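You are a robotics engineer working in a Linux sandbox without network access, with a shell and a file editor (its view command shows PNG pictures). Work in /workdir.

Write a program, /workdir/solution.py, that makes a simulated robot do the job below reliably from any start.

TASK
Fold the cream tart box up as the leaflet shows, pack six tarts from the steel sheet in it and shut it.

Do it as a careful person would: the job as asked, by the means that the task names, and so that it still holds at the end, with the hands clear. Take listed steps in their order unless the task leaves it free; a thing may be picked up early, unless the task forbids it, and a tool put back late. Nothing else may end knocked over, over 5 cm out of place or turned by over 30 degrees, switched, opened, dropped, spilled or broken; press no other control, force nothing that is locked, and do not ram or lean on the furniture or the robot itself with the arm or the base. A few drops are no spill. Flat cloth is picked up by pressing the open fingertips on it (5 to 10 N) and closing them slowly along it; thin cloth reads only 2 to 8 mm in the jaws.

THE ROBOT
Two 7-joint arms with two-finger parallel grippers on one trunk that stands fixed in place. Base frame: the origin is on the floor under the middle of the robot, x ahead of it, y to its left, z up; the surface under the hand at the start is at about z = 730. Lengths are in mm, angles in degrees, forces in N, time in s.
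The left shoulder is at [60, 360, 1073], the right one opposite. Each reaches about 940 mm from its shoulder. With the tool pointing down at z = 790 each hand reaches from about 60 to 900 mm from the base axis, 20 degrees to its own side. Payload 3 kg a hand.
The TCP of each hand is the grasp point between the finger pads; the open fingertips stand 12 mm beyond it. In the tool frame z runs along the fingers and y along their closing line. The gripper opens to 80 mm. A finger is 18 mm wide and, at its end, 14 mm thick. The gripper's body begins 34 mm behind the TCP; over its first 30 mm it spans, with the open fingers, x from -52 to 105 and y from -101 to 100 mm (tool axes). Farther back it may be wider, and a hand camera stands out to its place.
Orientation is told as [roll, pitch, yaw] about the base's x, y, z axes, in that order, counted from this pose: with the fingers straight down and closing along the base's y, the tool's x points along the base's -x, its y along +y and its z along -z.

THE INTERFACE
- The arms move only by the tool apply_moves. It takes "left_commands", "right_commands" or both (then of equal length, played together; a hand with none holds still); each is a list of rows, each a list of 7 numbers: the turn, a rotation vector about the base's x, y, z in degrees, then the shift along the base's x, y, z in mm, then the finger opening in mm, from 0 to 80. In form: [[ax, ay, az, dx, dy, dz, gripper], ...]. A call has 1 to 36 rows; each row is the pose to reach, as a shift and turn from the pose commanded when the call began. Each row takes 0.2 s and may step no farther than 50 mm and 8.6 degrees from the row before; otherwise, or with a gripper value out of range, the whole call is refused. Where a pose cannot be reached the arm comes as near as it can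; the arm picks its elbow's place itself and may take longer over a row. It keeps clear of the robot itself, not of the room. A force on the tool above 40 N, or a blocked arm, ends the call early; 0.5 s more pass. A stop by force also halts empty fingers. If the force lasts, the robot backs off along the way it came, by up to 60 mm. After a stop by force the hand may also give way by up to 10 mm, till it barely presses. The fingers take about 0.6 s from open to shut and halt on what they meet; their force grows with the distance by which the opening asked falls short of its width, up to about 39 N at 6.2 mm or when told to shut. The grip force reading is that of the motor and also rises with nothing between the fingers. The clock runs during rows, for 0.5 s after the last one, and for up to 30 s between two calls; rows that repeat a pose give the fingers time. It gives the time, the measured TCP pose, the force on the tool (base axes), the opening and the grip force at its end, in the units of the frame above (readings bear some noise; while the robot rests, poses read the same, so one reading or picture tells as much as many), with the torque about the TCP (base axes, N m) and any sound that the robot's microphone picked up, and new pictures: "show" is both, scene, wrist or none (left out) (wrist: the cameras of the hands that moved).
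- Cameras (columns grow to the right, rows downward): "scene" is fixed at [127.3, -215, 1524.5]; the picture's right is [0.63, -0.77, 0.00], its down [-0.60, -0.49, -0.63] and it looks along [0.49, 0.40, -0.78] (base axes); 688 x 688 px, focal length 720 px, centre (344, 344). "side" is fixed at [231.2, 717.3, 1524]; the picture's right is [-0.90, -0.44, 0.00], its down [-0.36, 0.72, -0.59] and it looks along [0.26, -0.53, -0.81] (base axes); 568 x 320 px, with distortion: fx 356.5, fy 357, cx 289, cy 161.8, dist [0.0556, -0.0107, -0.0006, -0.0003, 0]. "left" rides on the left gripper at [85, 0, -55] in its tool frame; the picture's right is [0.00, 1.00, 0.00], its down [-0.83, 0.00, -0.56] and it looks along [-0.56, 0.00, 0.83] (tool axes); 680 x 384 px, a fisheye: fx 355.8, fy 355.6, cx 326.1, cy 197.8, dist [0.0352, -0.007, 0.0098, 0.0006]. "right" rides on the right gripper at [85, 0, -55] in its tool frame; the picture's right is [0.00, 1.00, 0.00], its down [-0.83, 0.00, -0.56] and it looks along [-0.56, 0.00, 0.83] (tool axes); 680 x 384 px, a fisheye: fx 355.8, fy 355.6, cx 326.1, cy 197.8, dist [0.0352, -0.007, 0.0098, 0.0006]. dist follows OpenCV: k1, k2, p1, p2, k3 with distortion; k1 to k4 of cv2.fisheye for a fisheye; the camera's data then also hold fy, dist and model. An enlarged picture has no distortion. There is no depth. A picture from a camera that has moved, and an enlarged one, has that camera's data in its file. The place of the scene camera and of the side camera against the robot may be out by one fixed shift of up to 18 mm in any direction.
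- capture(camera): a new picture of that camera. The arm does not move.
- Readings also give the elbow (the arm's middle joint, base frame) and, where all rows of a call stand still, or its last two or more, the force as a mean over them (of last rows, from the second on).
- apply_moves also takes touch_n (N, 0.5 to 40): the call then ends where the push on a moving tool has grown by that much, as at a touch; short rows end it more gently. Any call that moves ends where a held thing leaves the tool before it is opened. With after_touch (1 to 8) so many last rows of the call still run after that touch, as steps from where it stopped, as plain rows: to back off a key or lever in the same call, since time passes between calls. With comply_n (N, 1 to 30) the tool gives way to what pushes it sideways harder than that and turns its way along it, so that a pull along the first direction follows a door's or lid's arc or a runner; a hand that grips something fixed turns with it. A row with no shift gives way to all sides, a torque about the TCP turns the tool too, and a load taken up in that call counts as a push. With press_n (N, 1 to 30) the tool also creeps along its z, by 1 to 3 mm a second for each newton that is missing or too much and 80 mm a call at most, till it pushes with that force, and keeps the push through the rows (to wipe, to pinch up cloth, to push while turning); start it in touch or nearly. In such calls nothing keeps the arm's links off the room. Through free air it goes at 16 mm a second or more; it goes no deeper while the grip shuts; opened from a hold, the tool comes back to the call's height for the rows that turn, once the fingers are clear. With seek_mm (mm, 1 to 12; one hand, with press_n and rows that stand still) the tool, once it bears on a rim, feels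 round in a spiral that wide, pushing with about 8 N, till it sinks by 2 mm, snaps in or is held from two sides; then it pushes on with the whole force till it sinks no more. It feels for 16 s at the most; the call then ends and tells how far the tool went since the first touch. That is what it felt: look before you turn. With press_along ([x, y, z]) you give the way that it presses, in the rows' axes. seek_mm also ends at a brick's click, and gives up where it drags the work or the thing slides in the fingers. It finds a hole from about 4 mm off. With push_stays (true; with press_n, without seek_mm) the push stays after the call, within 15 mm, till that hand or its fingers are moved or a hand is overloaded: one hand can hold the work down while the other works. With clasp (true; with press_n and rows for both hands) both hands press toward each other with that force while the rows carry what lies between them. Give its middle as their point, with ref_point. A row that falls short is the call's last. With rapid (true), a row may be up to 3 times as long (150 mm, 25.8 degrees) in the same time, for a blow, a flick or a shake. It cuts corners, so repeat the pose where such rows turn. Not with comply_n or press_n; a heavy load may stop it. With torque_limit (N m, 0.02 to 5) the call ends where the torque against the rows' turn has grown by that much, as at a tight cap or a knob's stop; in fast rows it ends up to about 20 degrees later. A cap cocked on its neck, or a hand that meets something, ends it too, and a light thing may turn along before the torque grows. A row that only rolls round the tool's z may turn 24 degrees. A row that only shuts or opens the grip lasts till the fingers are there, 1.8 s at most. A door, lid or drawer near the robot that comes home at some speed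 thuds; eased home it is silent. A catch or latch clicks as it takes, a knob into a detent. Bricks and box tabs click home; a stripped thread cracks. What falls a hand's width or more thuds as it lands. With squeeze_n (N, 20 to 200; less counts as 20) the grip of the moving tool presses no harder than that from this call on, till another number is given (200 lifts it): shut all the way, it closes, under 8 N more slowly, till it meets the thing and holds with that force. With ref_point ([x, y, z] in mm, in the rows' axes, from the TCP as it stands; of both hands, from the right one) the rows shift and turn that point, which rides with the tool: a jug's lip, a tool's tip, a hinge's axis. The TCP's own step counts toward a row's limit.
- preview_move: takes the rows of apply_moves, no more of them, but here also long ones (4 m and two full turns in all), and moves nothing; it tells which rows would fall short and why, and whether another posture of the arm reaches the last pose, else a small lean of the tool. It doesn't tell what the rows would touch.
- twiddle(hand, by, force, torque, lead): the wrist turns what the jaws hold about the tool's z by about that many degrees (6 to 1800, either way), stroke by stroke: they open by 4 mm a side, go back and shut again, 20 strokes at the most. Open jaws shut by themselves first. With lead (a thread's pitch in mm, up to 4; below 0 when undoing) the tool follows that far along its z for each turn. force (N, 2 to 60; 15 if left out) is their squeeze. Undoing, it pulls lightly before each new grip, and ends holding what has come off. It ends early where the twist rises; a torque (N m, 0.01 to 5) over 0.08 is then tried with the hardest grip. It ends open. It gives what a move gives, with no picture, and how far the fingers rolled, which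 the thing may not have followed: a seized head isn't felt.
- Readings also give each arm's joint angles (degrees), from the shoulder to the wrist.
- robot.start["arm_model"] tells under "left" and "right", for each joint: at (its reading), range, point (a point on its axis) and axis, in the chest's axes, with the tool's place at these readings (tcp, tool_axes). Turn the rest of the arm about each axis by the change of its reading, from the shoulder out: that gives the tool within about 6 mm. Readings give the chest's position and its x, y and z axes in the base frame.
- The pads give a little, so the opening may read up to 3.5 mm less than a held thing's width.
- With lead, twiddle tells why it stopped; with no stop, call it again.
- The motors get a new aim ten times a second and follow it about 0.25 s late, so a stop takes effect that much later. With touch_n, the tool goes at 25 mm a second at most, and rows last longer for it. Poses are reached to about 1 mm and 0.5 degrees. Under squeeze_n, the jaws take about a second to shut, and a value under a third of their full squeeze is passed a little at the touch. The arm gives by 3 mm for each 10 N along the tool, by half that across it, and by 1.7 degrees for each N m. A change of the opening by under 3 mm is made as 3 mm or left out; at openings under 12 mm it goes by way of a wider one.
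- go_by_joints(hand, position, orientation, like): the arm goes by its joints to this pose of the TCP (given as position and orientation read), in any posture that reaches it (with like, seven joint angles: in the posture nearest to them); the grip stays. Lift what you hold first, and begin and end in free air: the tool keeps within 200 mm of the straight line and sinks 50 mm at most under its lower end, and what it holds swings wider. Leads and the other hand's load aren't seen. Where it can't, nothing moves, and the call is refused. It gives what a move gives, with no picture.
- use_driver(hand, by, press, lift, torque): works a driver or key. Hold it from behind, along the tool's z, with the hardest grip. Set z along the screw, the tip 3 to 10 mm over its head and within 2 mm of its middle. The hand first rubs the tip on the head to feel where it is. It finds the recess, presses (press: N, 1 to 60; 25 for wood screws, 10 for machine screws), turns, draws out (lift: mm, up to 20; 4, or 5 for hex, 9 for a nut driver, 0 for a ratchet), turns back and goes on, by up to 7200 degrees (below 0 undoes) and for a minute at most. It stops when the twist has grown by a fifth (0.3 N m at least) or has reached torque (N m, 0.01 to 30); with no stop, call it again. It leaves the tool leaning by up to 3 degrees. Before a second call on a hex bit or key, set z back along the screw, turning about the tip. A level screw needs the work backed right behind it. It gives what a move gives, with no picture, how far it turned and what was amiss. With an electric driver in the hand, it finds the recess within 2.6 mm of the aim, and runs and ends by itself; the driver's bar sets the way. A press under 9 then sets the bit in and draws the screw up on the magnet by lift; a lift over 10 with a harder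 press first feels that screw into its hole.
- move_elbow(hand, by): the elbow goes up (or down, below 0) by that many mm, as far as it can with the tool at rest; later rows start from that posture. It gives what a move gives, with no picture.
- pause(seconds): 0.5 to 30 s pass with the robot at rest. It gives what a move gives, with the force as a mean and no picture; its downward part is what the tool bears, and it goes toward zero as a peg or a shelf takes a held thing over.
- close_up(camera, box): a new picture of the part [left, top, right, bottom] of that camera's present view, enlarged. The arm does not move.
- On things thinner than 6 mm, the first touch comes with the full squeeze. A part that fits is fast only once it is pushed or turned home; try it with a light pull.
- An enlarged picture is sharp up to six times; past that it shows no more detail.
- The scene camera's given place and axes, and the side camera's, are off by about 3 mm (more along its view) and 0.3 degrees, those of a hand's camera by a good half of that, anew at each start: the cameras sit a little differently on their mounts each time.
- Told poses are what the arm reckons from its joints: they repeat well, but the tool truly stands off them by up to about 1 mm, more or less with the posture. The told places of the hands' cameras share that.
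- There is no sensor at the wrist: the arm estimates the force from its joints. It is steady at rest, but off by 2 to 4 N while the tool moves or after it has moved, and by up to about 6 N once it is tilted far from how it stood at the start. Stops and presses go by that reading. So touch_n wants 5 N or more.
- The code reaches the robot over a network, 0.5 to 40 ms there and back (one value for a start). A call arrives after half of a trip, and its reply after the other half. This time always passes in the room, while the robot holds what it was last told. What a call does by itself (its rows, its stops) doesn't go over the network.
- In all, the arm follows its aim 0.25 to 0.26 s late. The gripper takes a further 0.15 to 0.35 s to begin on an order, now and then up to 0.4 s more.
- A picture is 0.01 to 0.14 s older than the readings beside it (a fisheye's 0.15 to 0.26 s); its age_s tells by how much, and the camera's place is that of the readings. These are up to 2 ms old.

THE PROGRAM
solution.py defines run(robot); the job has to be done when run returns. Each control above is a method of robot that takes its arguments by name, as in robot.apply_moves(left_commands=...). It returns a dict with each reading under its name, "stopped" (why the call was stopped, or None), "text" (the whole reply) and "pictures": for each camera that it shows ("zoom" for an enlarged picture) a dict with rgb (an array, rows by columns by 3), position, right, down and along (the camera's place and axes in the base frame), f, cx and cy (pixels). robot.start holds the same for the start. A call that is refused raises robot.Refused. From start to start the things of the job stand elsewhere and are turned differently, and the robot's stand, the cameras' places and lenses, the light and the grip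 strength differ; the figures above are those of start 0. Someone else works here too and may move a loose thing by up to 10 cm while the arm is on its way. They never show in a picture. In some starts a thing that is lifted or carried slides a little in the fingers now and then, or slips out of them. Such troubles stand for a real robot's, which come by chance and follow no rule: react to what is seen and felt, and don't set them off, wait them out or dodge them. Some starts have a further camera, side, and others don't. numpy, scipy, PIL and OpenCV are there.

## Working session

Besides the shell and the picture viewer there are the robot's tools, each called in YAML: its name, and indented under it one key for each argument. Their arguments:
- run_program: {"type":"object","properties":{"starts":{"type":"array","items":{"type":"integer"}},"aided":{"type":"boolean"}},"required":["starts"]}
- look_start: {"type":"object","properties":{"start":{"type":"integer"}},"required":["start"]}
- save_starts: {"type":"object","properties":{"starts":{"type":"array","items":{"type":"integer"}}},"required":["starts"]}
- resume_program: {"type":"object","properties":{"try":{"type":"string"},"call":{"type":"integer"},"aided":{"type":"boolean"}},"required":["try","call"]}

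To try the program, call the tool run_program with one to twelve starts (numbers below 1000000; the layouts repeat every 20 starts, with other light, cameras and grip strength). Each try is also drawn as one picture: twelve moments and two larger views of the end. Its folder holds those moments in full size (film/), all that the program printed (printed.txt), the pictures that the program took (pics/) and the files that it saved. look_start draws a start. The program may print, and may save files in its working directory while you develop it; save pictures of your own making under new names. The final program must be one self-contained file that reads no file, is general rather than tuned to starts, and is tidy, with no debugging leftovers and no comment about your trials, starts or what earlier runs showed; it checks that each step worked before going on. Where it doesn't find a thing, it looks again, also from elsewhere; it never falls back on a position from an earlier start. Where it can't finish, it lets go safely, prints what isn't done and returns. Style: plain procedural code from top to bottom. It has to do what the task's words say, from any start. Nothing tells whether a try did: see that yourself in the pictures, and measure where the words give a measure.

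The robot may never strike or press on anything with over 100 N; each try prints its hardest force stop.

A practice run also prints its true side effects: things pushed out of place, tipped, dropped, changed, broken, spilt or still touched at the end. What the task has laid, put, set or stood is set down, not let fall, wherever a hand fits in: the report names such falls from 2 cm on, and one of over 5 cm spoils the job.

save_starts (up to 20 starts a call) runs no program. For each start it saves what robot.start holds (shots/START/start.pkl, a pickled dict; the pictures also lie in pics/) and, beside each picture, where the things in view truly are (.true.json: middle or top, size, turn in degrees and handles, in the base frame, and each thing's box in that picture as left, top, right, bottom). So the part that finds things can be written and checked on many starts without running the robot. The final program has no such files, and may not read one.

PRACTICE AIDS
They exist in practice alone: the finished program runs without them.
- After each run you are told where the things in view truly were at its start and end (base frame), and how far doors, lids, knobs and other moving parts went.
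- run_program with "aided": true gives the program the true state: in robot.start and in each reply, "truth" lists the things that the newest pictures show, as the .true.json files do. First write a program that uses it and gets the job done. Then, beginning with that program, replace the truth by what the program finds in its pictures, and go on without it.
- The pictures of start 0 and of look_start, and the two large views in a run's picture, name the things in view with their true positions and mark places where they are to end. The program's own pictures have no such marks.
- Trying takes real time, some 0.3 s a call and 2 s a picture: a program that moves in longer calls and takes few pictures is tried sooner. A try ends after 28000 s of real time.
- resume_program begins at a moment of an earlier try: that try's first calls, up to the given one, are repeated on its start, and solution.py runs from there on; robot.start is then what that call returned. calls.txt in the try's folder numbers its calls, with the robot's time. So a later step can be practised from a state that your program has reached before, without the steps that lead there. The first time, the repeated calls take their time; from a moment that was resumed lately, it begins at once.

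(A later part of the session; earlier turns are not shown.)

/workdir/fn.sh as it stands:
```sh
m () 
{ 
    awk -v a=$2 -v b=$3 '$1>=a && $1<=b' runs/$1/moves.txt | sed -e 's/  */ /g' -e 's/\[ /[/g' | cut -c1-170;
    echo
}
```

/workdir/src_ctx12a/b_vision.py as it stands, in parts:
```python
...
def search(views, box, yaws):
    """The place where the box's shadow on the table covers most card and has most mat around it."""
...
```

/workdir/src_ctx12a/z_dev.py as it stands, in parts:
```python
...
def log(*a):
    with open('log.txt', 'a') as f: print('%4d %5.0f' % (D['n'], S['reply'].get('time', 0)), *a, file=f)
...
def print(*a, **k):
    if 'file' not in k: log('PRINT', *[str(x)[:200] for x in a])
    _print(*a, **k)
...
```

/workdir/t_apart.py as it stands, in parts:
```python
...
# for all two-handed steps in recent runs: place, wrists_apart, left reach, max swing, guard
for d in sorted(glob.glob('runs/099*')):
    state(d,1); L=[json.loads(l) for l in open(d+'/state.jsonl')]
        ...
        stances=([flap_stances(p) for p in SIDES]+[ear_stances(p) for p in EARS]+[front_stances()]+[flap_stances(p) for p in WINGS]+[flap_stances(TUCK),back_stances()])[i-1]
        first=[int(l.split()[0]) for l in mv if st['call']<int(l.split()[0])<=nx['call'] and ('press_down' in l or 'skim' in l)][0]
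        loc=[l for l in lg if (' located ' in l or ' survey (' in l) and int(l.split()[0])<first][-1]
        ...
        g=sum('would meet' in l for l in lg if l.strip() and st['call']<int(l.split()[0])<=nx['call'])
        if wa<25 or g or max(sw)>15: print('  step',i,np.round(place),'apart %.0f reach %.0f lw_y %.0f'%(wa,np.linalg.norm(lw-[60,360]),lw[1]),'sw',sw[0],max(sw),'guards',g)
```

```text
truly, parts that move: cream tart box front wall turns from 90 (shut) to 0 (open) degrees: -0 at the start, -0 to 90.6 on the way, 89.4 at the end; cream tart box wall top turns from 90 (shut) to 0 (open) degrees: -0 at the start, -0.1 to 97.4 on the way, 82.4 at the end; cream tart box right side turns from 90 (shut) to 0 (open) degrees: 0 at the start, 0 to 142.9 on the way, 89.5 at the end; cream tart box inner wall turns from 90 (shut) to 0 (open) degrees: 0 at the start, 0 to 109.4 on the way, 96.6 at the end; cream tart box right front ear turns from 90 (shut) to 0 (open) degrees: -0 at the start, -19.4 to 143.8 on the way, 89.6 at the end; cream tart box lid turns from 90 (shut) to 0 (open) degrees: 0 at the start, 0 to 0.1 on the way, 0 at the end; cream tart box back wall turns from 90 (shut) to 0 (open) degrees: -0 at the start, -0.2 to 0.3 on the way, -0 at the end; cream tart box right lid wing turns from 90 (shut) to 0 (open) degrees: 0 at the start, 0 to 154.4 on the way, 92.5 at the end
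Trouble: a hand fell short of its aim
Trouble: a hand fell short of its aim
Trouble: a hand fell short of its aim
Trouble: a hand fell short of its aim
Trouble: a hand fell short of its aim
Trouble: a hand fell short of its aim
Not done: the right wing does not stay up

start 49: the program ran to its end; ended at 1139 s after 611 calls; force stops 5, the hardest at 43 N; side effects: none; picture: runs/100_start49/film.png
truly, at the start (base frame, mm): cream tart box middle [487.0, 224.0, 731.0], turned 27.0 degrees; tart middle [436.0, -110.0, 744.0], turned -34.0 degrees; cream tart box inside top [486.0, 225.0, 733.0], turned 27.0 degrees; tart middle [363.0, -117.0, 744.0], turned 16.0 degrees; tart middle [508.0, -103.0, 744.0], turned -84.0 degrees; tart middle [356.0, -43.0, 744.0], turned 41.0 degrees; tart middle [429.0, -36.0, 744.0], turned -9.0 degrees; tart middle [501.0, -29.0, 744.0], turned -59.0 degrees; basket middle [505.0, -325.0, 748.0], turned -90.0 degrees; cream tart box back wall middle [442.0, 312.0, 731.0], turned to -0.0 degrees (shut 90.0, open 0.0); cream tart box right back ear middle [544.0, 363.0, 731.0], turned to 0.0 degrees (shut 90.0, open 0.0); cream tart box right side middle [589.0, 275.0, 731.0], turned to 0.0 degrees (shut 90.0, open 0.0); cream tart box lid middle [400.0, 396.0, 731.0], turned to 0.0 degrees (shut 90.0, open 0.0); cream tart box front wall middle [532.0, 135.0, 731.0], turned to -0.0 degrees (shut 90.0, open 0.0); leaflet middle [766.0, 275.0, 863.0], turned -95.0 degrees; cream tart box left back ear middle [341.0, 260.0, 731.0], turned to 0.0 degrees (shut 90.0, open 0.0)
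truly, at the end (base frame, mm): cream tart box middle [454.0, 229.0, 731.0], turned 11.0 degrees; tart middle [402.0, 250.0, 743.0], turned -56.0 degrees; cream tart box inside top [454.0, 231.0, 733.0], turned 11.0 degrees; tart middle [449.0, 259.0, 743.0], turned -6.0 degrees; tart middle [495.0, 267.0, 743.0], turned 46.0 degrees; tart middle [412.0, 201.0, 743.0], turned -81.0 degrees; tart middle [458.0, 210.0, 743.0], turned -32.0 degrees; tart middle [505.0, 219.0, 743.0], turned 19.0 degrees; cream tart box lid flap middle [444.0, 283.0, 913.0], turned to 53.2 degrees (shut 90.0, open 0.0); cream tart box lid middle [438.0, 315.0, 837.0], turned to 51.5 degrees (shut 90.0, open 0.0); cream tart box right lid wing middle [527.0, 314.0, 835.0], turned to 88.8 degrees (shut 90.0, open 0.0); cream tart box left lid wing middle [355.0, 282.0, 835.0], turned to 87.5 degrees (shut 90.0, open 0.0); cream tart box wall top middle [468.0, 157.0, 777.0], turned to 85.5 degrees (shut 90.0, open 0.0); cream tart box front wall middle [468.0, 153.0, 754.0], turned to 89.4 degrees (shut 90.0, open 0.0); cream tart box inner wall middle [467.0, 160.0, 755.0], turned to 93.6 degrees (shut 90.0, open 0.0); cream tart box left front ear middle [406.0, 145.0, 754.0], turned to 89.6 degrees (shut 90.0, open 0.0)
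truly, parts that move: cream tart box back wall turns from 90 (shut) to 0 (open) degrees: -0 at the start, -0.4 to 90.6 on the way, 90 at the end; cream tart box right back ear turns from 90 (shut) to 0 (open) degrees: 0 at the start, -18.8 to 139 on the way, 87 at the end; cream tart box right side turns from 90 (shut) to 0 (open) degrees: 0 at the start, 0 to 142.7 on the way, 90 at the end; cream tart box lid turns from 90 (shut) to 0 (open) degrees: 0 at the start, 0 to 85.8 on the way, 51.5 at the end; cream tart box front wall turns from 90 (shut) to 0 (open) degrees: -0 at the start, -0 to 90.7 on the way, 89.4 at the end; cream tart box left back ear turns from 90 (shut) to 0 (open) degrees: 0 at the start, -21.6 to 145.2 on the way, 87.3 at the end; cream tart box right lid wing turns from 90 (shut) to 0 (open) degrees: 0 at the start, 0 to 153.9 on the way, 88.8 at the end; cream tart box lid flap turns from 90 (shut) to 0 (open) degrees: 0 at the start, 0 to 111.1 on the way, 53.2 at the end
Trouble: stopped in row 6 (left hand): the force on the tool passed its limit at 40 N (the readings are from after the stop); the commanded pose is now the measured one
Trouble: stopped in row 6 (left hand): the force on the tool passed its limit at 40 N (the readings are from after the stop); the commanded pose is now the measured one
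Trouble: stopped in row 6 (left hand): the force on the tool passed its limit at 42 N (the readings are from after the stop); the commanded pose is now the measured one
Trouble: stopped in row 3 (left hand): the force on the tool passed its limit at 40 N (the readings are from after the stop); the commanded pose is now the measured one
Trouble: stopped in row 8 (left hand): the force on the tool passed its limit at 43 N (the readings are from after the stop); the commanded pose is now the measured one
Not done: the lid is not shut

start 50: the program ran to its end; ended at 1059 s after 570 calls; force stops 1, the hardest at 41 N; side effects: none; picture: runs/100_start50/film.png
truly, at the start (base frame, mm): cream tart box middle [468.0, 238.0, 731.0], turned 32.0 degrees; tart middle [479.0, -99.0, 744.0], turned -22.0 degrees; cream tart box inside top [467.0, 239.0, 733.0], turned 32.0 degrees; tart middle [525.0, -6.0, 744.0], turned -47.0 degrees; tart middle [410.0, -122.0, 744.0], turned 28.0 degrees; tart middle [456.0, -29.0, 744.0], turned 3.0 degrees; tart middle [387.0, -52.0, 744.0], turned 53.0 degrees; tart middle [548.0, -76.0, 744.0], turned -72.0 degrees; cream tart box front wall middle [521.0, 154.0, 731.0], turned to -0.0 degrees (shut 90.0, open 0.0); cream tart box wall top middle [535.0, 132.0, 731.0], turned to -0.0 degrees (shut 90.0, open 0.0); cream tart box left side middle [371.0, 177.0, 731.0], turned to 0.0 degrees (shut 90.0, open 0.0); cream tart box right side middle [564.0, 299.0, 731.0], turned to 0.0 degrees (shut 90.0, open 0.0); cream tart box inner wall middle [548.0, 110.0, 731.0], turned to 0.0 degrees (shut 90.0, open 0.0); cream tart box back wall middle [415.0, 322.0, 731.0], turned to -0.0 degrees (shut 90.0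, open 0.0); cream tart box left front ear middle [426.0, 91.0, 731.0], turned to -0.0 degrees (shut 90.0, open 0.0); cream tart box right front ear middle [619.0, 212.0, 731.0], turned to -0.0 degrees (shut 90.0, open 0.0)
truly, at the end (base frame, mm): cream tart box middle [431.0, 244.0, 731.0], turned 10.0 degrees; cream tart box inside top [431.0, 246.0, 733.0], turned 10.0 degrees; tart middle [426.0, 273.0, 743.0], turned 5.0 degrees; tart middle [473.0, 280.0, 743.0], turned 55.0 degrees; tart middle [435.0, 223.0, 743.0], turned -20.0 degrees; tart middle [480.0, 231.0, 743.0], turned 30.0 degrees; cream tart box wall top middle [443.0, 171.0, 777.0], turned to 86.0 degrees (shut 90.0, open 0.0); cream tart box front wall middle [444.0, 168.0, 754.0], turned to 89.4 degrees (shut 90.0, open 0.0); cream tart box inner wall middle [442.0, 175.0, 755.0], turned to 93.1 degrees (shut 90.0, open 0.0); cream tart box left front ear middle [381.0, 161.0, 754.0], turned to 89.6 degrees (shut 90.0, open 0.0); cream tart box lid flap middle [442.0, 180.0, 752.0], turned to 84.4 degrees (shut 90.0, open 0.0); cream tart box back wall middle [418.0, 321.0, 754.0], turned to 87.4 degrees (shut 90.0, open 0.0); cream tart box lid middle [430.0, 251.0, 773.0], turned to 95.3 degrees (shut 90.0, open 0.0); cream tart box right back ear middle [484.0, 327.0, 754.0], turned to 89.4 degrees (shut 90.0, open 0.0); cream tart box left back ear middle [354.0, 306.0, 754.0], turned to 89.4 degrees (shut 90.0, open 0.0); cream tart box left lid wing middle [344.0, 235.0, 756.0], turned to 90.5 degrees (shut 90.0, open 0.0)
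truly, parts that move: cream tart box front wall turns from 90 (shut) to 0 (open) degrees: -0 at the start, -0 to 90.6 on the way, 89.4 at the end; cream tart box wall top turns from 90 (shut) to 0 (open) degrees: -0 at the start, -0 to 97.5 on the way, 86 at the end; cream tart box left side turns from 90 (shut) to 0 (open) degrees: 0 at the start, 0 to 143.3 on the way, 90.7 at the end; cream tart box right side turns from 90 (shut) to 0 (open) degrees: 0 at the start, 0 to 143.7 on the way, 90.8 at the end; cream tart box inner wall turns from 90 (shut) to 0 (open) degrees: 0 at the start, 0 to 108.1 on the way, 93.1 at the end; cream tart box back wall turns from 90 (shut) to 0 (open) degrees: -0 at the start, -0.6 to 90.6 on the way, 87.4 at the end; cream tart box left front ear turns from 90 (shut) to 0 (open) degrees: -0 at the start, -20.4 to 145.5 on the way, 89.6 at the end; cream tart box right front ear turns from 90 (shut) to 0 (open) degrees: -0 at the start, -21.7 to 151.4 on the way, 89.6 at the end
Trouble: the tart has slipped
Trouble: stopped in row 7 (left hand): the force on the tool passed its limit at 41 N (the readings are from after the stop); the commanded pose is now the measured one
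The box is folded, packed and shut.

start 51: the program ran to its end; ended at 1117 s after 596 calls; force stops 1, the hardest at 40 N; side effects: none; picture: runs/100_start51/film.png
truly, at the start (base frame, mm): cream tart box middle [600.0, 180.0, 731.0], turned 7.0 degrees; tart middle [490.0, -142.0, 744.0], turned 117.0 degrees; cream tart box inside top [600.0, 182.0, 733.0], turned 7.0 degrees; tart middle [632.0, -62.0, 744.0], turned -168.0 degrees; tart middle [487.0, -68.0, 744.0], turned 92.0 degrees; tart middle [560.0, -65.0, 744.0], turned 142.0 degrees; tart middle [563.0, -139.0, 744.0], turned 167.0 degrees; tart middle [636.0, -136.0, 744.0], turned -143.0 degrees; cream tart box left back ear middle [475.0, 263.0, 731.0], turned to 0.0 degrees (shut 90.0, open 0.0); cream tart box left side middle [487.0, 165.0, 731.0], turned to 0.0 degrees (shut 90.0, open 0.0); steel sheet middle [561.0, -102.0, 734.0], turned -88.0 degrees; cream tart box back wall middle [587.0, 278.0, 731.0], turned to -0.0 degrees (shut 90.0, open 0.0); cream tart box left lid wing middle [472.0, 361.0, 731.0], turned to 0.0 degrees (shut 90.0, open 0.0); cream tart box left front ear middle [500.0, 64.0, 731.0], turned to -0.0 degrees (shut 90.0, open 0.0); basket middle [555.0, -375.0, 748.0], turned -90.0 degrees; cream tart box lid middle [575.0, 372.0, 731.0], turned to 0.0 degrees (shut 90.0, open 0.0)
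truly, at the end (base frame, mm): cream tart box middle [500.0, 198.0, 731.0], turned 10.0 degrees; tart middle [449.0, 217.0, 743.0], turned -162.0 degrees; cream tart box inside top [500.0, 200.0, 733.0], turned 10.0 degrees; tart middle [495.0, 225.0, 743.0], turned 148.0 degrees; tart middle [542.0, 233.0, 743.0], turned 99.0 degrees; tart middle [458.0, 169.0, 743.0], turned -135.0 degrees; tart middle [503.0, 177.0, 743.0], turned 173.0 degrees; tart middle [550.0, 186.0, 743.0], turned 124.0 degrees; cream tart box wall top middle [513.0, 126.0, 777.0], turned to 84.1 degrees (shut 90.0, open 0.0); cream tart box lid middle [500.0, 203.0, 773.0], turned to 92.8 degrees (shut 90.0, open 0.0); cream tart box inner wall middle [513.0, 129.0, 755.0], turned to 95.0 degrees (shut 90.0, open 0.0); cream tart box front wall middle [514.0, 122.0, 754.0], turned to 89.4 degrees (shut 90.0, open 0.0); cream tart box lid flap middle [512.0, 133.0, 752.0], turned to 87.4 degrees (shut 90.0, open 0.0); cream tart box left front ear middle [451.0, 115.0, 754.0], turned to 89.6 degrees (shut 90.0, open 0.0); cream tart box right front ear middle [575.0, 137.0, 754.0], turned to 89.6 degrees (shut 90.0, open 0.0); cream tart box left lid wing middle [415.0, 186.0, 756.0], turned to 91.9 degrees (shut 90.0, open 0.0)
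truly, parts that move: cream tart box left back ear turns from 90 (shut) to 0 (open) degrees: 0 at the start, -14.5 to 145 on the way, 89.6 at the end; cream tart box left side turns from 90 (shut) to 0 (open) degrees: 0 at the start, 0 to 141.4 on the way, 90 at the end; cream tart box back wall turns from 90 (shut) to 0 (open) degrees: -0 at the start, -0.4 to 90.6 on the way, 89.9 at the end; cream tart box left lid wing turns from 90 (shut) to 0 (open) degrees: 0 at the start, -0.1 to 154.1 on the way, 91.9 at the end; cream tart box left front ear turns from 90 (shut) to 0 (open) degrees: -0 at the start, -14.5 to 143.4 on the way, 89.6 at the end; cream tart box lid turns from 90 (shut) to 0 (open) degrees: 0 at the start, 0 to 92.8 on the way, 92.8 at the end; cream tart box lid flap turns from 90 (shut) to 0 (open) degrees: 0 at the start, 0 to 115.9 on the way, 87.4 at the end; cream tart box right lid wing turns from 90 (shut) to 0 (open) degrees: 0 at the start, 0 to 153.1 on the way, 91.3 at the end
Trouble: a hand fell short of its aim
Trouble: a hand fell short of its aim
Trouble: a hand fell short of its aim
Trouble: stopped in row 6 (left hand): the force on the tool passed its limit at 40 N (the readings are from after the stop); the commanded pose is now the measured one
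Trouble: the tart is not where it was seen
The box is folded, packed and shut.

start 52: the program ran to its end; ended at 1168 s after 604 calls; force stops 0; side effects: none; picture: runs/100_start52/film.png
truly, at the start (base frame, mm): cream tart box middle [513.0, 264.0, 731.0], turned -26.0 degrees; tart middle [373.0, -170.0, 744.0], turned -158.0 degrees; cream tart box inside top [513.0, 265.0, 733.0], turned -26.0 degrees; tart middle [299.0, -166.0, 744.0], turned 177.0 degrees; tart middle [377.0, -97.0, 744.0], turned -108.0 degrees; tart middle [381.0, -24.0, 744.0], turned -58.0 degrees; tart middle [307.0, -20.0, 744.0], turned -83.0 degrees; tart middle [303.0, -93.0, 744.0], turned -133.0 degrees; cream tart box back wall middle [556.0, 353.0, 731.0], turned to -0.0 degrees (shut 90.0, open 0.0); cream tart box right back ear middle [658.0, 303.0, 731.0], turned to 0.0 degrees (shut 90.0, open 0.0); cream tart box right side middle [615.0, 214.0, 731.0], turned to 0.0 degrees (shut 90.0, open 0.0); cream tart box lid middle [597.0, 438.0, 731.0], turned to 0.0 degrees (shut 90.0, open 0.0); cream tart box left back ear middle [453.0, 402.0, 731.0], turned to 0.0 degrees (shut 90.0, open 0.0); cream tart box left side middle [410.0, 314.0, 731.0], turned to 0.0 degrees (shut 90.0, open 0.0); cream tart box front wall middle [469.0, 175.0, 731.0], turned to -0.0 degrees (shut 90.0, open 0.0); cream tart box right lid wing middle [692.0, 395.0, 731.0], turned to 0.0 degrees (shut 90.0, open 0.0)
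truly, at the end (base frame, mm): cream tart box middle [544.0, 158.0, 731.0], turned 10.0 degrees; tart middle [491.0, 174.0, 743.0], turned -82.0 degrees; cream tart box inside top [544.0, 160.0, 733.0], turned 10.0 degrees; tart middle [539.0, 186.0, 743.0], turned -55.0 degrees; tart middle [586.0, 194.0, 743.0], turned -130.0 degrees; tart middle [502.0, 128.0, 743.0], turned -105.0 degrees; tart middle [548.0, 138.0, 743.0], turned -179.0 degrees; tart middle [594.0, 145.0, 743.0], turned -154.0 degrees; cream tart box wall top middle [558.0, 86.0, 777.0], turned to 86.4 degrees (shut 90.0, open 0.0); cream tart box lid middle [543.0, 165.0, 776.0], turned to 92.9 degrees (shut 90.0, open 0.0); cream tart box lid flap middle [556.0, 94.0, 758.0], turned to 86.6 degrees (shut 90.0, open 0.0); cream tart box inner wall middle [557.0, 89.0, 755.0], turned to 92.7 degrees (shut 90.0, open 0.0); cream tart box front wall middle [558.0, 82.0, 754.0], turned to 89.4 degrees (shut 90.0, open 0.0); cream tart box left front ear middle [496.0, 74.0, 754.0], turned to 89.6 degrees (shut 90.0, open 0.0); cream tart box left lid wing middle [459.0, 146.0, 759.0], turned to 91.9 degrees (shut 90.0, open 0.0); cream tart box right front ear middle [620.0, 97.0, 754.0], turned to 89.6 degrees (shut 90.0, open 0.0)
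truly, parts that move: cream tart box back wall turns from 90 (shut) to 0 (open) degrees: -0 at the start, -0.2 to 90.6 on the way, 87.2 at the end; cream tart box right back ear turns from 90 (shut) to 0 (open) degrees: 0 at the start, -17.1 to 148.4 on the way, 89.3 at the end; cream tart box right side turns from 90 (shut) to 0 (open) degrees: 0 at the start, 0 to 142.1 on the way, 89.4 at the end; cream tart box lid turns from 90 (shut) to 0 (open) degrees: 0 at the start, 0 to 92.9 on the way, 92.9 at the end; cream tart box left back ear turns from 90 (shut) to 0 (open) degrees: 0 at the start, -17.4 to 147.9 on the way, 89.4 at the end; cream tart box left side turns from 90 (shut) to 0 (open) degrees: 0 at the start, 0 to 142.2 on the way, 90 at the end; cream tart box front wall turns from 90 (shut) to 0 (open) degrees: -0 at the start, -0 to 90.6 on the way, 89.4 at the end; cream tart box right lid wing turns from 90 (shut) to 0 (open) degrees: 0 at the start, 0 to 154.2 on the way, 91.9 at the end
The box is folded, packed and shut.

start 54: the program ran to its end; ended at 635 s after 301 calls; force stops 0; side effects: none; picture: runs/100_start54/film.png
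truly, at the start (base frame, mm): cream tart box middle [545.0, 260.0, 731.0], turned -30.0 degrees; tart middle [717.0, -31.0, 744.0], turned 174.0 degrees; cream tart box inside top [546.0, 262.0, 733.0], turned -30.0 degrees; tart middle [646.0, -11.0, 744.0], turned 124.0 degrees; tart middle [626.0, -83.0, 744.0], turned 149.0 degrees; tart middle [696.0, -103.0, 744.0], turned -161.0 degrees; tart middle [576.0, 9.0, 744.0], turned 74.0 degrees; tart middle [556.0, -63.0, 744.0], turned 99.0 degrees; cream tart box back wall middle [595.0, 346.0, 731.0], turned to -0.0 degrees (shut 90.0, open 0.0); cream tart box left back ear middle [495.0, 403.0, 731.0], turned to 0.0 degrees (shut 90.0, open 0.0); basket middle [605.0, -325.0, 748.0], turned -90.0 degrees; cream tart box left side middle [446.0, 317.0, 731.0], turned to 0.0 degrees (shut 90.0, open 0.0); steel sheet middle [636.0, -47.0, 734.0], turned -106.0 degrees; cream tart box lid middle [641.0, 428.0, 731.0], turned to 0.0 degrees (shut 90.0, open 0.0); cream tart box left lid wing middle [553.0, 482.0, 731.0], turned to 0.0 degrees (shut 90.0, open 0.0); cream tart box right back ear middle [693.0, 289.0, 731.0], turned to 0.0 degrees (shut 90.0, open 0.0)
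truly, at the end (base frame, mm): cream tart box middle [503.0, 329.0, 732.0], turned 34.0 degrees; tart middle [717.0, -31.0, 744.0], turned 174.0 degrees; cream tart box inside top [502.0, 331.0, 733.0], turned 34.0 degrees; tart middle [646.0, -11.0, 744.0], turned 124.0 degrees; tart middle [626.0, -83.0, 744.0], turned 149.0 degrees; tart middle [696.0, -103.0, 744.0], turned -161.0 degrees; tart middle [576.0, 9.0, 744.0], turned 74.0 degrees; tart middle [556.0, -63.0, 744.0], turned 99.0 degrees; cream tart box inner wall middle [551.0, 259.0, 783.0], turned to 71.1 degrees (shut 90.0, open 0.0); cream tart box right back ear middle [518.0, 430.0, 757.0], turned to 86.8 degrees (shut 90.0, open 0.0); cream tart box left front ear middle [492.0, 229.0, 757.0], turned to 83.3 degrees (shut 90.0, open 0.0); cream tart box wall top middle [563.0, 243.0, 770.0], turned to 31.8 degrees (shut 90.0, open 0.0); cream tart box left side middle [425.0, 276.0, 754.0], turned to 82.7 degrees (shut 90.0, open 0.0); cream tart box lid middle [394.0, 489.0, 731.0], turned to 0.0 degrees (shut 90.0, open 0.0); cream tart box back wall middle [447.0, 411.0, 732.0], turned to -0.0 degrees (shut 90.0, open 0.0); cream tart box left back ear middle [404.0, 351.0, 757.0], turned to 87.4 degrees (shut 90.0, open 0.0)
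truly, parts that move: cream tart box back wall turns from 90 (shut) to 0 (open) degrees: -0 at the start, -0.4 to 1.4 on the way, -0 at the end; cream tart box left back ear turns from 90 (shut) to 0 (open) degrees: 0 at the start, -13.9 to 148.4 on the way, 87.4 at the end; cream tart box left side turns from 90 (shut) to 0 (open) degrees: 0 at the start, 0 to 141.1 on the way, 82.7 at the end; cream tart box lid turns from 90 (shut) to 0 (open) degrees: 0 at the start, -0.1 to 0.1 on the way, 0 at the end; cream tart box left lid wing turns from 90 (shut) to 0 (open) degrees: 0 at the start, 0 to 0.1 on the way, 0.1 at the end; cream tart box right back ear turns from 90 (shut) to 0 (open) degrees: 0 at the start, -18.4 to 149 on the way, 86.8 at the end; cream tart box left front ear turns from 90 (shut) to 0 (open) degrees: -0 at the start, -13.9 to 142 on the way, 83.3 at the end; cream tart box front wall turns from 90 (shut) to 0 (open) degrees: -0 at the start, -0 to 90.6 on the way, 51.8 at the end
Trouble: a hand fell short of its aim
Trouble: a hand fell short of its aim
Trouble: a hand fell short of its aim
Trouble: a hand fell short of its aim
Trouble: a hand fell short of its aim
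Trouble: a hand fell short of its aim
Trouble: a hand fell short of its aim
Not done: the front wall is not locked

start 55: the program ran to its end; ended at 322 s after 165 calls; force stops 0; side effects: none; picture: runs/100_start55/film.png
truly, at the start (base frame, mm): cream tart box middle [402.0, 233.0, 731.0], turned -4.0 degrees; tart middle [309.0, -163.0, 744.0], turned 114.0 degrees; cream tart box inside top [402.0, 235.0, 733.0], turned -4.0 degrees; tart middle [382.0, -164.0, 744.0], turned 164.0 degrees; tart middle [457.0, -92.0, 744.0], turned -171.0 degrees; tart middle [384.0, -90.0, 744.0], turned 139.0 degrees; tart middle [311.0, -89.0, 744.0], turned 89.0 degrees; tart middle [455.0, -166.0, 744.0], turned -146.0 degrees; leaflet middle [726.0, 234.0, 863.0], turned -95.0 degrees; cream tart box right side middle [516.0, 225.0, 731.0], turned to 0.0 degrees (shut 90.0, open 0.0); basket middle [455.0, -375.0, 748.0], turned -90.0 degrees; cream tart box right back ear middle [522.0, 323.0, 731.0], turned to 0.0 degrees (shut 90.0, open 0.0); cream tart box back wall middle [409.0, 332.0, 731.0], turned to -0.0 degrees (shut 90.0, open 0.0); cream tart box right front ear middle [508.0, 123.0, 731.0], turned to -0.0 degrees (shut 90.0, open 0.0); cream tart box right lid wing middle [519.0, 421.0, 731.0], turned to 0.0 degrees (shut 90.0, open 0.0); cream tart box front wall middle [395.0, 134.0, 731.0], turned to -0.0 degrees (shut 90.0, open 0.0)
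truly, at the end (base frame, mm): cream tart box middle [387.0, 234.0, 732.0], turned 19.0 degrees; tart middle [309.0, -163.0, 744.0], turned 114.0 degrees; cream tart box inside top [386.0, 236.0, 733.0], turned 19.0 degrees; tart middle [382.0, -164.0, 744.0], turned 164.0 degrees; tart middle [457.0, -92.0, 744.0], turned -171.0 degrees; tart middle [384.0, -90.0, 744.0], turned 139.0 degrees; tart middle [311.0, -89.0, 744.0], turned 89.0 degrees; tart middle [455.0, -166.0, 744.0], turned -146.0 degrees; cream tart box left front ear middle [331.0, 107.0, 754.0], turned to -0.8 degrees (shut 90.0, open 0.0); cream tart box left side middle [298.0, 203.0, 754.0], turned to 84.0 degrees (shut 90.0, open 0.0); cream tart box right back ear middle [446.0, 359.0, 754.0], turned to -8.4 degrees (shut 90.0, open 0.0); cream tart box front wall middle [419.0, 140.0, 732.0], turned to 0.0 degrees (shut 90.0, open 0.0); cream tart box right lid wing middle [421.0, 453.0, 732.0], turned to 0.1 degrees (shut 90.0, open 0.0); cream tart box lid middle [323.0, 417.0, 732.0], turned to 0.1 degrees (shut 90.0, open 0.0); cream tart box wall top middle [427.0, 116.0, 732.0], turned to 0.0 degrees (shut 90.0, open 0.0); cream tart box right front ear middle [512.0, 170.0, 754.0], turned to -8.4 degrees (shut 90.0, open 0.0)
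truly, parts that move: cream tart box right side turns from 90 (shut) to 0 (open) degrees: 0 at the start, 0 to 143.2 on the way, 85.5 at the end; cream tart box right back ear turns from 90 (shut) to 0 (open) degrees: 0 at the start, -20.3 to 0.2 on the way, -8.4 at the end; cream tart box back wall turns from 90 (shut) to 0 (open) degrees: -0 at the start, -0.2 to 0.1 on the way, -0.1 at the end; cream tart box right front ear turns from 90 (shut) to 0 (open) degrees: -0 at the start, -20.3 to 0.1 on the way, -8.4 at the end; cream tart box right lid wing turns from 90 (shut) to 0 (open) degrees: 0 at the start, 0 to 0.1 on the way, 0.1 at the end; cream tart box front wall turns from 90 (shut) to 0 (open) degrees: -0 at the start, -0 to -0 on the way, 0 at the end; cream tart box lid turns from 90 (shut) to 0 (open) degrees: 0 at the start, -0.1 to 0.1 on the way, 0.1 at the end; cream tart box lid flap turns from 90 (shut) to 0 (open) degrees: 0 at the start, 0 to 0 on the way, -0 at the end
Trouble: a hand fell short of its aim
Trouble: a hand fell short of its aim
Trouble: a hand fell short of its aim
Trouble: a hand fell short of its aim
Trouble: a hand fell short of its aim
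Trouble: a hand fell short of its aim
Not done: the right back ear is not folded in

start 56: the program ran to its end; ended at 570 s after 261 calls; force stops 6, the hardest at 47 N; side effects: none; picture: runs/100_start56/film.png
truly, at the start (base frame, mm): cream tart box middle [480.0, 106.0, 731.0], turned 11.0 degrees; tart middle [554.0, -132.0, 744.0], turned -18.0 degrees; cream tart box inside top [480.0, 107.0, 733.0], turned 11.0 degrees; tart middle [627.0, -136.0, 744.0], turned -68.0 degrees; tart middle [481.0, -128.0, 744.0], turned 32.0 degrees; tart middle [623.0, -210.0, 744.0], turned -93.0 degrees; tart middle [550.0, -206.0, 744.0], turned -43.0 degrees; tart middle [477.0, -202.0, 744.0], turned 7.0 degrees; cream tart box front wall middle [499.0, 8.0, 731.0], turned to -0.0 degrees (shut 90.0, open 0.0); cream tart box wall top middle [504.0, -17.0, 731.0], turned to -0.0 degrees (shut 90.0, open 0.0); cream tart box left side middle [368.0, 84.0, 731.0], turned to 0.0 degrees (shut 90.0, open 0.0); cream tart box inner wall middle [509.0, -42.0, 731.0], turned to 0.0 degrees (shut 90.0, open 0.0); cream tart box left front ear middle [387.0, -16.0, 731.0], turned to -0.0 degrees (shut 90.0, open 0.0); cream tart box right side middle [592.0, 127.0, 731.0], turned to 0.0 degrees (shut 90.0, open 0.0); cream tart box back wall middle [462.0, 203.0, 731.0], turned to -0.0 degrees (shut 90.0, open 0.0); cream tart box right front ear middle [611.0, 27.0, 731.0], turned to -0.0 degrees (shut 90.0, open 0.0)
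truly, at the end (base frame, mm): cream tart box middle [417.0, 247.0, 732.0], turned 17.0 degrees; tart middle [554.0, -132.0, 744.0], turned -18.0 degrees; cream tart box inside top [416.0, 248.0, 733.0], turned 17.0 degrees; tart middle [627.0, -136.0, 744.0], turned -68.0 degrees; tart middle [481.0, -128.0, 744.0], turned 32.0 degrees; tart middle [623.0, -210.0, 744.0], turned -93.0 degrees; tart middle [550.0, -206.0, 744.0], turned -43.0 degrees; tart middle [477.0, -202.0, 744.0], turned 7.0 degrees; cream tart box inner wall middle [448.0, 149.0, 784.0], turned to 21.5 degrees (shut 90.0, open 0.0); cream tart box left front ear middle [378.0, 154.0, 757.0], turned to 83.8 degrees (shut 90.0, open 0.0); cream tart box left side middle [328.0, 219.0, 754.0], turned to 84.7 degrees (shut 90.0, open 0.0); cream tart box wall top middle [451.0, 139.0, 761.0], turned to 60.4 degrees (shut 90.0, open 0.0); cream tart box front wall middle [446.0, 156.0, 744.0], turned to 34.8 degrees (shut 90.0, open 0.0); cream tart box left back ear middle [330.0, 296.0, 756.0], turned to 89.7 degrees (shut 90.0, open 0.0); cream tart box right front ear middle [501.0, 196.0, 756.0], turned to 88.3 degrees (shut 90.0, open 0.0); cream tart box lid middle [359.0, 431.0, 731.0], turned to 0.0 degrees (shut 90.0, open 0.0)
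truly, parts that move: cream tart box front wall turns from 90 (shut) to 0 (open) degrees: -0 at the start, -0 to 72 on the way, 34.8 at the end; cream tart box wall top turns from 90 (shut) to 0 (open) degrees: -0 at the start, -0 to 108.8 on the way, 60.4 at the end; cream tart box left side turns from 90 (shut) to 0 (open) degrees: 0 at the start, -0.1 to 141.4 on the way, 84.7 at the end; cream tart box inner wall turns from 90 (shut) to 0 (open) degrees: 0 at the start, 0 to 38.5 on the way, 21.5 at the end; cream tart box left front ear turns from 90 (shut) to 0 (open) degrees: -0 at the start, -14.5 to 143.4 on the way, 83.8 at the end; cream tart box right side turns from 90 (shut) to 0 (open) degrees: 0 at the start, 0 to 142.8 on the way, 85.6 at the end; cream tart box back wall turns from 90 (shut) to 0 (open) degrees: -0 at the start, -0.1 to 0.1 on the way, -0 at the end; cream tart box right front ear turns from 90 (shut) to 0 (open) degrees: -0 at the start, -19.2 to 149 on the way, 88.3 at the end
Trouble: stopped in row 11 (right hand): the force on the tool passed its limit at 47 N (the readings are from after the stop); the commanded pose is now the measured one
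Trouble: stopped in row 5 (right hand): the force on the tool passed its limit at 40 N (the readings are from after the stop); the commanded pose is now the measured one
Trouble: stopped in row 3 (right hand): the force on the tool passed its limit at 40 N (the readings are from after the stop); the commanded pose is now the measured one
Trouble: stopped in row 5 (right hand): the force on the tool passed its limit at 47 N (the readings are from after the stop); the commanded pose is now the measured one
Trouble: stopped in row 4 (right hand): the force on the tool passed its limit at 46 N (the readings are from after the stop); the commanded pose is now the measured one
Trouble: stopped in row 3 (right hand): the force on the tool passed its limit at 44 N (the readings are from after the stop); the commanded pose is now the measured one
Not done: the front wall is not locked

start 57: the program ran to its end; ended at 1070 s after 568 calls; force stops 5, the hardest at 42 N; side effects: none; picture: runs/100_start57/film.png
truly, at the start (base frame, mm): cream tart box middle [511.0, 65.0, 731.0], turned 25.0 degrees; tart middle [413.0, -176.0, 744.0], turned 83.0 degrees; cream tart box inside top [510.0, 66.0, 733.0], turned 25.0 degrees; tart middle [485.0, -185.0, 744.0], turned 133.0 degrees; tart middle [548.0, -268.0, 744.0], turned -152.0 degrees; tart middle [557.0, -195.0, 744.0], turned -177.0 degrees; tart middle [403.0, -249.0, 744.0], turned 108.0 degrees; tart middle [476.0, -259.0, 744.0], turned 158.0 degrees; basket middle [505.0, -475.0, 748.0], turned -90.0 degrees; cream tart box back wall middle [469.0, 154.0, 731.0], turned to -0.0 degrees (shut 90.0, open 0.0); cream tart box right side middle [614.0, 113.0, 731.0], turned to 0.0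 degrees (shut 90.0, open 0.0); cream tart box right back ear middle [572.0, 203.0, 731.0], turned to 0.0 degrees (shut 90.0, open 0.0); steel sheet middle [480.0, -222.0, 734.0], turned -97.0 degrees; cream tart box front wall middle [553.0, -25.0, 731.0], turned to -0.0 degrees (shut 90.0, open 0.0); cream tart box left side middle [408.0, 16.0, 731.0], turned to 0.0 degrees (shut 90.0, open 0.0); cream tart box left back ear middle [366.0, 105.0, 731.0], turned to 0.0 degrees (shut 90.0, open 0.0)
truly, at the end (base frame, mm): cream tart box middle [579.0, 82.0, 731.0], turned 7.0 degrees; tart middle [529.0, 105.0, 743.0], turned 83.0 degrees; cream tart box inside top [579.0, 83.0, 733.0], turned 7.0 degrees; tart middle [575.0, 111.0, 743.0], turned 132.0 degrees; tart middle [622.0, 117.0, 743.0], turned -178.0 degrees; tart middle [535.0, 56.0, 743.0], turned 107.0 degrees; tart middle [581.0, 61.0, 743.0], turned 159.0 degrees; tart middle [628.0, 68.0, 743.0], turned -154.0 degrees; cream tart box lid flap middle [572.0, 135.0, 913.0], turned to 54.2 degrees (shut 90.0, open 0.0); cream tart box lid middle [568.0, 168.0, 837.0], turned to 51.5 degrees (shut 90.0, open 0.0); cream tart box left lid wing middle [483.0, 140.0, 835.0], turned to 87.5 degrees (shut 90.0, open 0.0); cream tart box right lid wing middle [657.0, 162.0, 835.0], turned to 88.4 degrees (shut 90.0, open 0.0); cream tart box wall top middle [589.0, 9.0, 777.0], turned to 86.0 degrees (shut 90.0, open 0.0); cream tart box front wall middle [589.0, 5.0, 754.0], turned to 89.4 degrees (shut 90.0, open 0.0); cream tart box left front ear middle [526.0, 1.0, 754.0], turned to 89.6 degrees (shut 90.0, open 0.0); cream tart box inner wall middle [588.0, 12.0, 755.0], turned to 93.0 degrees (shut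 90.0, open 0.0)
truly, parts that move: cream tart box back wall turns from 90 (shut) to 0 (open) degrees: -0 at the start, -0.4 to 90.6 on the way, 90.1 at the end; cream tart box right side turns from 90 (shut) to 0 (open) degrees: 0 at the start, 0 to 141.4 on the way, 90.3 at the end; cream tart box right back ear turns from 90 (shut) to 0 (open) degrees: 0 at the start, -14.5 to 146.8 on the way, 86.9 at the end; cream tart box front wall turns from 90 (shut) to 0 (open) degrees: -0 at the start, -0 to 90.7 on the way, 89.4 at the end; cream tart box left side turns from 90 (shut) to 0 (open) degrees: 0 at the start, 0 to 141.6 on the way, 90.6 at the end; cream tart box left back ear turns from 90 (shut) to 0 (open) degrees: 0 at the start, -14.9 to 146.6 on the way, 87.5 at the end; cream tart box left front ear turns from 90 (shut) to 0 (open) degrees: -0 at the start, -14.9 to 143.3 on the way, 89.6 at the end; cream tart box inner wall turns from 90 (shut) to 0 (open) degrees: 0 at the start, 0 to 108.9 on the way, 93 at the end
Trouble: stopped in row 6 (left hand): the force on the tool passed its limit at 42 N (the readings are from after the stop); the commanded pose is now the measured one
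Trouble: stopped in row 6 (left hand): the force on the tool passed its limit at 40 N (the readings are from after the stop); the commanded pose is now the measured one
Trouble: stopped in row 8 (left hand): the force on the tool passed its limit at 40 N (the readings are from after the stop); the commanded pose is now the measured one
Trouble: stopped in row 6 (left hand): the force on the tool passed its limit at 40 N (the readings are from after the stop); the commanded pose is now the measured one
Trouble: stopped in row 7 (left hand): the force on the tool passed its limit at 40 N (the readings are from after the stop); the commanded pose is now the measured one
Not done: the lid is not shut

start 58: the program ran to its end; ended at 616 s after 298 calls; force stops 3, the hardest at 44 N; side effects: none; picture: runs/100_start58/film.png
truly, at the start (base frame, mm): cream tart box middle [543.0, 277.0, 731.0], turned 11.0 degrees; tart middle [590.0, 5.0, 744.0], turned -94.0 degrees; cream tart box inside top [542.0, 278.0, 733.0], turned 11.0 degrees; tart middle [645.0, -84.0, 744.0], turned -119.0 degrees; tart middle [628.0, -154.0, 744.0], turned -169.0 degrees; tart middle [662.0, -13.0, 744.0], turned -69.0 degrees; tart middle [573.0, -66.0, 744.0], turned -144.0 degrees; tart middle [556.0, -137.0, 744.0], turned 166.0 degrees; steel sheet middle [609.0, -75.0, 734.0], turned -14.0 degrees; cream tart box front wall middle [562.0, 179.0, 731.0], turned to -0.0 degrees (shut 90.0, open 0.0); cream tart box wall top middle [567.0, 154.0, 731.0], turned to -0.0 degrees (shut 90.0, open 0.0); cream tart box left side middle [431.0, 254.0, 731.0], turned to 0.0 degrees (shut 90.0, open 0.0); basket middle [555.0, -325.0, 748.0], turned -90.0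 degrees; cream tart box left front ear middle [451.0, 154.0, 731.0], turned to -0.0 degrees (shut 90.0, open 0.0); cream tart box inner wall middle [572.0, 129.0, 731.0], turned to 0.0 degrees (shut 90.0, open 0.0); cream tart box back wall middle [523.0, 374.0, 731.0], turned to -0.0 degrees (shut 90.0, open 0.0)
truly, at the end (base frame, mm): cream tart box middle [418.0, 303.0, 732.0], turned 25.0 degrees; tart middle [590.0, 5.0, 744.0], turned -94.0 degrees; cream tart box inside top [417.0, 304.0, 733.0], turned 25.0 degrees; tart middle [645.0, -84.0, 744.0], turned -119.0 degrees; tart middle [628.0, -154.0, 744.0], turned -169.0 degrees; tart middle [662.0, -13.0, 744.0], turned -69.0 degrees; tart middle [573.0, -66.0, 744.0], turned -144.0 degrees; tart middle [556.0, -137.0, 744.0], turned 166.0 degrees; cream tart box inner wall middle [454.0, 226.0, 786.0], turned to 44.5 degrees (shut 90.0, open 0.0); cream tart box wall top middle [462.0, 209.0, 770.0], turned to 49.1 degrees (shut 90.0, open 0.0); cream tart box left front ear middle [391.0, 206.0, 756.0], turned to 83.5 degrees (shut 90.0, open 0.0); cream tart box left side middle [333.0, 263.0, 754.0], turned to 85.2 degrees (shut 90.0, open 0.0); cream tart box front wall middle [456.0, 220.0, 749.0], turned to 51.9 degrees (shut 90.0, open 0.0); cream tart box right back ear middle [448.0, 400.0, 756.0], turned to 84.7 degrees (shut 90.0, open 0.0); cream tart box lid middle [337.0, 478.0, 731.0], turned to 0.0 degrees (shut 90.0, open 0.0); cream tart box right lid wing middle [430.0, 524.0, 732.0], turned to 0.3 degrees (shut 90.0, open 0.0)
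truly, parts that move: cream tart box front wall turns from 90 (shut) to 0 (open) degrees: -0 at the start, -0 to 91.5 on the way, 51.9 at the end; cream tart box wall top turns from 90 (shut) to 0 (open) degrees: -0 at the start, -0 to 71.6 on the way, 49.1 at the end; cream tart box left side turns from 90 (shut) to 0 (open) degrees: 0 at the start, 0 to 142.4 on the way, 85.2 at the end; cream tart box left front ear turns from 90 (shut) to 0 (open) degrees: -0 at the start, -18 to 142.9 on the way, 83.5 at the end; cream tart box inner wall turns from 90 (shut) to 0 (open) degrees: 0 at the start, 0 to 118.9 on the way, 44.5 at the end; cream tart box back wall turns from 90 (shut) to 0 (open) degrees: -0 at the start, -0.3 to 2.3 on the way, -0 at the end; cream tart box lid turns from 90 (shut) to 0 (open) degrees: 0 at the start, 0 to 0.1 on the way, 0 at the end; cream tart box left lid wing turns from 90 (shut) to 0 (open) degrees: 0 at the start, 0 to 0.1 on the way, 0.1 at the end
Trouble: a hand fell short of its aim
Trouble: a hand fell short of its aim
Trouble: stopped in row 24 (right hand): the force on the tool passed its limit at 42 N (the readings are from after the stop); the commanded pose is now the measured one
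Trouble: stopped in row 25 (right hand): the force on the tool passed its limit at 44 N (the readings are from after the stop); the commanded pose is now the measured one
Trouble: stopped in row 24 (right hand): the force on the tool passed its limit at 42 N (the readings are from after the stop); the commanded pose is now the measured one
Not done: the front wall is not locked
```

```bash
cd /workdir; cp -r src src_ctx12b; ./sm.sh 100 | sed -e 's/a hand fell short of its aim/short/g' | cut -c1-330; python3 - <<'E'
import glob,re,collections
for d in sorted(glob.glob('/workdir/runs/100*')):
    step=None; c=collections.OrderedDict()
    mv={int(l.split()[0]):l.split()[2] for l in open(d+'/moves.txt')}
    for l in open(d+'/log.txt'):
        if ' STEP ' in l: step=l.split()[3]
        if 'short by' in l:
            m=re.search(r'(left|right) hand.*?row \d+: (.*?);',l); k=(step,mv.get(int(l.split()[0])),m[1][0],m[2][-22:]) if m else (step,l[:80])
            c.setdefault(k,[]).append(int(l.split()[0]))
    print(d[-2:],'; '.join('%s %s'%(' '.join(map(str,k)),v[:1]+[len(v)]) for k,v in c.items()))
E
```

```text
100_start44 [7@171 x4 184:guard, 184:short, mv] [8@260 x6 mv, 280:guard*6, 280:short*6, 370:Not done: the left wing does not stay up]
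100_start45 [3@84 mv, 103:(left hand): the arm was blocked, 107:On lifting the hands: (left hand): the arm was blocked (fore*4, 125:Not done: the hands cannot be lifted clear]
100_start48 [3@83 mv, 106:guard] [7@171 x2 mv] [8@223 mv, 253:guard] [9@258 x6 262:short*6, 263:guard*5, 313:Not done: the right wing does not stay up]
100_start49 [7@184 x2 mv] [12@361 x7 373:loss*3] [13@526 x6 557:(left hand):  40 N*3, 581:(left hand):  42 N, 606:(left hand):  43 N, 611:Not done: the lid is not shut]
100_start50 [7@162 x2 mv, 193:loss] [12@341 x8 351:loss*6, 416:notheld*2, 417:the tart has slipped] [13@524 x2 540:(left hand):  41 N, DONE t=1059]
100_start51 [7@171 x5 185:guard*3, 185:short*3, mv, 256:loss] [8@277 x2 mv, 298:(left hand):  40 N] [12@405 x8 416:loss*6, 489:the tart is not where it was seen] [13@573 DONE t=1116]
100_start52 [1@9 x2 mv*2] [7@219 x2 ] [10@333 x2 mv] [12@409 x7 423:loss*7] [13@582 DONE t=1168]
100_start54 [6@129 x3 mv, 150:short*2] [7@186 x6 mv, 213:guard*10, 214:short*5, 275:loss, 301:Not done: the front wall is not locked]
100_start55 [3@86 x6 mv, 102:guard*6, 102:short*6, 160:Not done: the right back ear is not folded in]
100_start56 [7@150 x6 165:guard*2, 166:(right hand):  47 N*2, 185:(right hand):  40 N*2, 236:(right hand):  46 N, 253:(right hand):  44 N, 261:Not done: the front wall is not locked]
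100_start57 [7@140 x2 160:loss] [10@237 x2 mv] [12@314 x7 325:loss*5] [13@481 x6 511:(left hand):  42 N, 523:(left hand):  40 N*4, 567:Not done: the lid is not shut]
100_start58 [7@173 x6 186:guard*2, 186:short*2, mv, 236:loss*2, 258:(right hand):  42 N*2, 274:(right hand):  44 N, 298:Not done: the front wall is not locked]
44 7 roll_front r uld meet the other arm [184, 1]; 8 skim_height l  meet the robot's body [280, 6]
45 
48 3 fold_ear r uld meet the other arm [106, 1]; 8 lift_off r uld meet the other arm [253, 1]; 9 press_down l (1 is at the shoulder) [262, 6]; 9 let_go l uld meet the other arm [263, 5]
49 
50 
51 7 roll_front r uld meet the other arm [185, 3]
52 
54 6 fold_ear r the arm is stretched [147, 3]; 7 roll_front r uld meet the other arm [213, 5]; 7 let_go r uld meet the other arm [216, 5]
55 3 press_down l uld meet the other arm [102, 6]
56 7 roll_front r uld meet the other arm [165, 1]; 7 let_go r uld meet the other arm [168, 1]
57 
58 7 roll_front r uld meet the other arm [186, 2]
```

```bash
cd /workdir && . fn.sh; sed -i 's/runs\/099\*/runs\/100*/' t_apart.py; sed -i "s/        first=\[int(l.split()\[0\]) for l in mv if st\['call'\]<int(l.split()\[0\])<=nx\['call'\] and ('press_down' in l or 'skim' in l)\]\[0\]/        first=([int(l.split()[0]) for l in mv if st['call']<int(l.split()[0])<=nx['call'] and ('press_down' in l or 'skim' in l)]+[st['call']+18])[0]/; s/if wa<25 or g or max(sw)>15/if g or i in (3,7)/" t_apart.py; python3 t_apart.py | tr '\n' ' ' | sed -e 's/runs\/100_start/\n/g' -e 's/  */ /g' -e 's/\. / /g' -e 's/step/|/g' -e 's/guards/g/g'; echo; m 100_start45 96 106 | sed -e 's/ g[0-9][^ ]* / /g'; grep -n "survey (" runs/100_start45/log.txt | cut -c1-150
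```

```text
44 wall 994.4 | 3 [392 212 21.] apart -75 reach 337 lw_y 395 sw 62 62 g 0 | 7 [394 213 21.] apart 29 reach 355 lw_y 319 sw -12 -1 g 1 | 8 [554 229 92.] apart 43 reach 285 lw_y 360 sw 24 32 g 6 
45 wall 728.0 | 3 [395 230 23.] apart -74 reach 335 lw_y 413 sw 60 60 g 0 
48 wall 780.0 | 3 [473 280 26.] apart -72 reach 414 lw_y 463 sw 55 56 g 1 | 7 [416 298 28.] apart 16 reach 364 lw_y 405 sw 59 60 g 0 | 8 [555 293 90.] apart 8 reach 299 lw_y 432 sw 4 38 g 1 | 9 [556 293 90.] apart 37 reach 291 lw_y 352 sw -12 -12 g 5 
49 wall 780.0 | 3 [478 244 28.] apart -74 reach 403 lw_y 426 sw 56 57 g 0 | 7 [418 293 28.] apart 18 reach 364 lw_y 400 sw 59 60 g 0 
50 wall 780.0 | 3 [478 245 30.] apart -72 reach 398 lw_y 426 sw 57 57 g 0 | 7 [416 303 28.] apart 14 reach 366 lw_y 410 sw 59 60 g 0 
51 wall 732.0 | 3 [539 209 34.] apart -54 reach 440 lw_y 388 sw 52 52 g 0 | 7 [406 204 20.] apart 29 reach 370 lw_y 309 sw -10 -9 g 3 
52 wall 784.0 | 3 [476 228 28.] apart -71 reach 399 lw_y 410 sw 57 57 g 0 | 7 [485 134 20.] apart 45 reach 462 lw_y 239 sw -2 -1 g 0 
54 wall 780.0 | 3 [535 272 37.] apart -65 reach 436 lw_y 449 sw 53 54 g 0 | 7 [509 311 37.] apart 33 reach 442 lw_y 418 sw -4 -3 g 10 
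55 wall 732.0 | 3 [386 233 19.] apart -70 reach 340 lw_y 416 sw -34 15 g 6 
56 wall 680.0 | 3 [503 128 27.] apart -48 reach 430 lw_y 310 sw 51 52 g 0 | 7 [421 200 21.] apart 33 reach 383 lw_y 305 sw -6 -5 g 2 
57 wall 628.0 | 3 [516 66 26.] apart -35 reach 457 lw_y 249 sw 46 46 g 0 | 7 [431 140 28.] apart 65 reach 394 lw_y 247 sw -11 -11 g 0 
58 wall 784.0 | 3 [478 245 30.] apart -72 reach 397 lw_y 427 sw 57 57 g 0 | 7 [414 215 20.] apart 27 reach 376 lw_y 321 sw -9 -2 g 2 
97 220.0 go L* [68.6 170.1 139.7] F [-0.2 -0.8 1. ] sw 5 ey 376 | R* [-172.2 48.1 144.9] F [-0.4 1.7 0.2] sw 25 ey -184 | 
99 225.6 go L* [68.5 170.5 75.3] F [-0.2 -0.7 0.4] sw 46 ey 531 | R* [-116.8 118.8 79.9] F [-0.3 2.1 1.9] sw 21 ey -103 | 
102 227.9 press_down L* [67.5 170.3 5.5] F [0.1 -0.4 0.3] sw 60 ey 658 | R [-117.1 118.6 80.1] F [-1.6 2.5 1.8] sw 22 ey -104 | 
103 230.5 press_down L* [65.6 167.5 3.5] F [0.5 -0.6 1.1] sw 60 ey 661 | R [-117.6 117.8 80.5] F [-0.4 1.9 1.8] sw 22 ey -104 | 
104 232.3 let_go L* [65.2 167.9 3.4] F [0. -0.2 0.9] sw 60 ey 661 | R [-117.6 117.7 80.5] F [0.2 2.2 2.2] sw 21 ey -104 | 
105 233.9 let_go L* [65.4 168. 3.3] F [-0.4 0.1 1.3] sw 60 ey 661 | R* [-117.2 117.8 80.9] F [-0.5 2.6 2.4] sw 21 ey -104 | 
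106 235.4 let_go L* [65.3 167.9 3.3] F [-0.5 0. 1.2] sw 60 ey 661 | R* [-117.9 118. 80.3] F [-0.2 2. 2. ] sw 21 ey -103 | 

4:  10    13   survey (412.1 173.2 -1.7)  TRUE (411 174 -2 t0)  edge 238.0 wall 728.0 leaflet [608. 304.  -6.] [ 475.5 -119.1] [ 74.9 146.1] {'left': 
```

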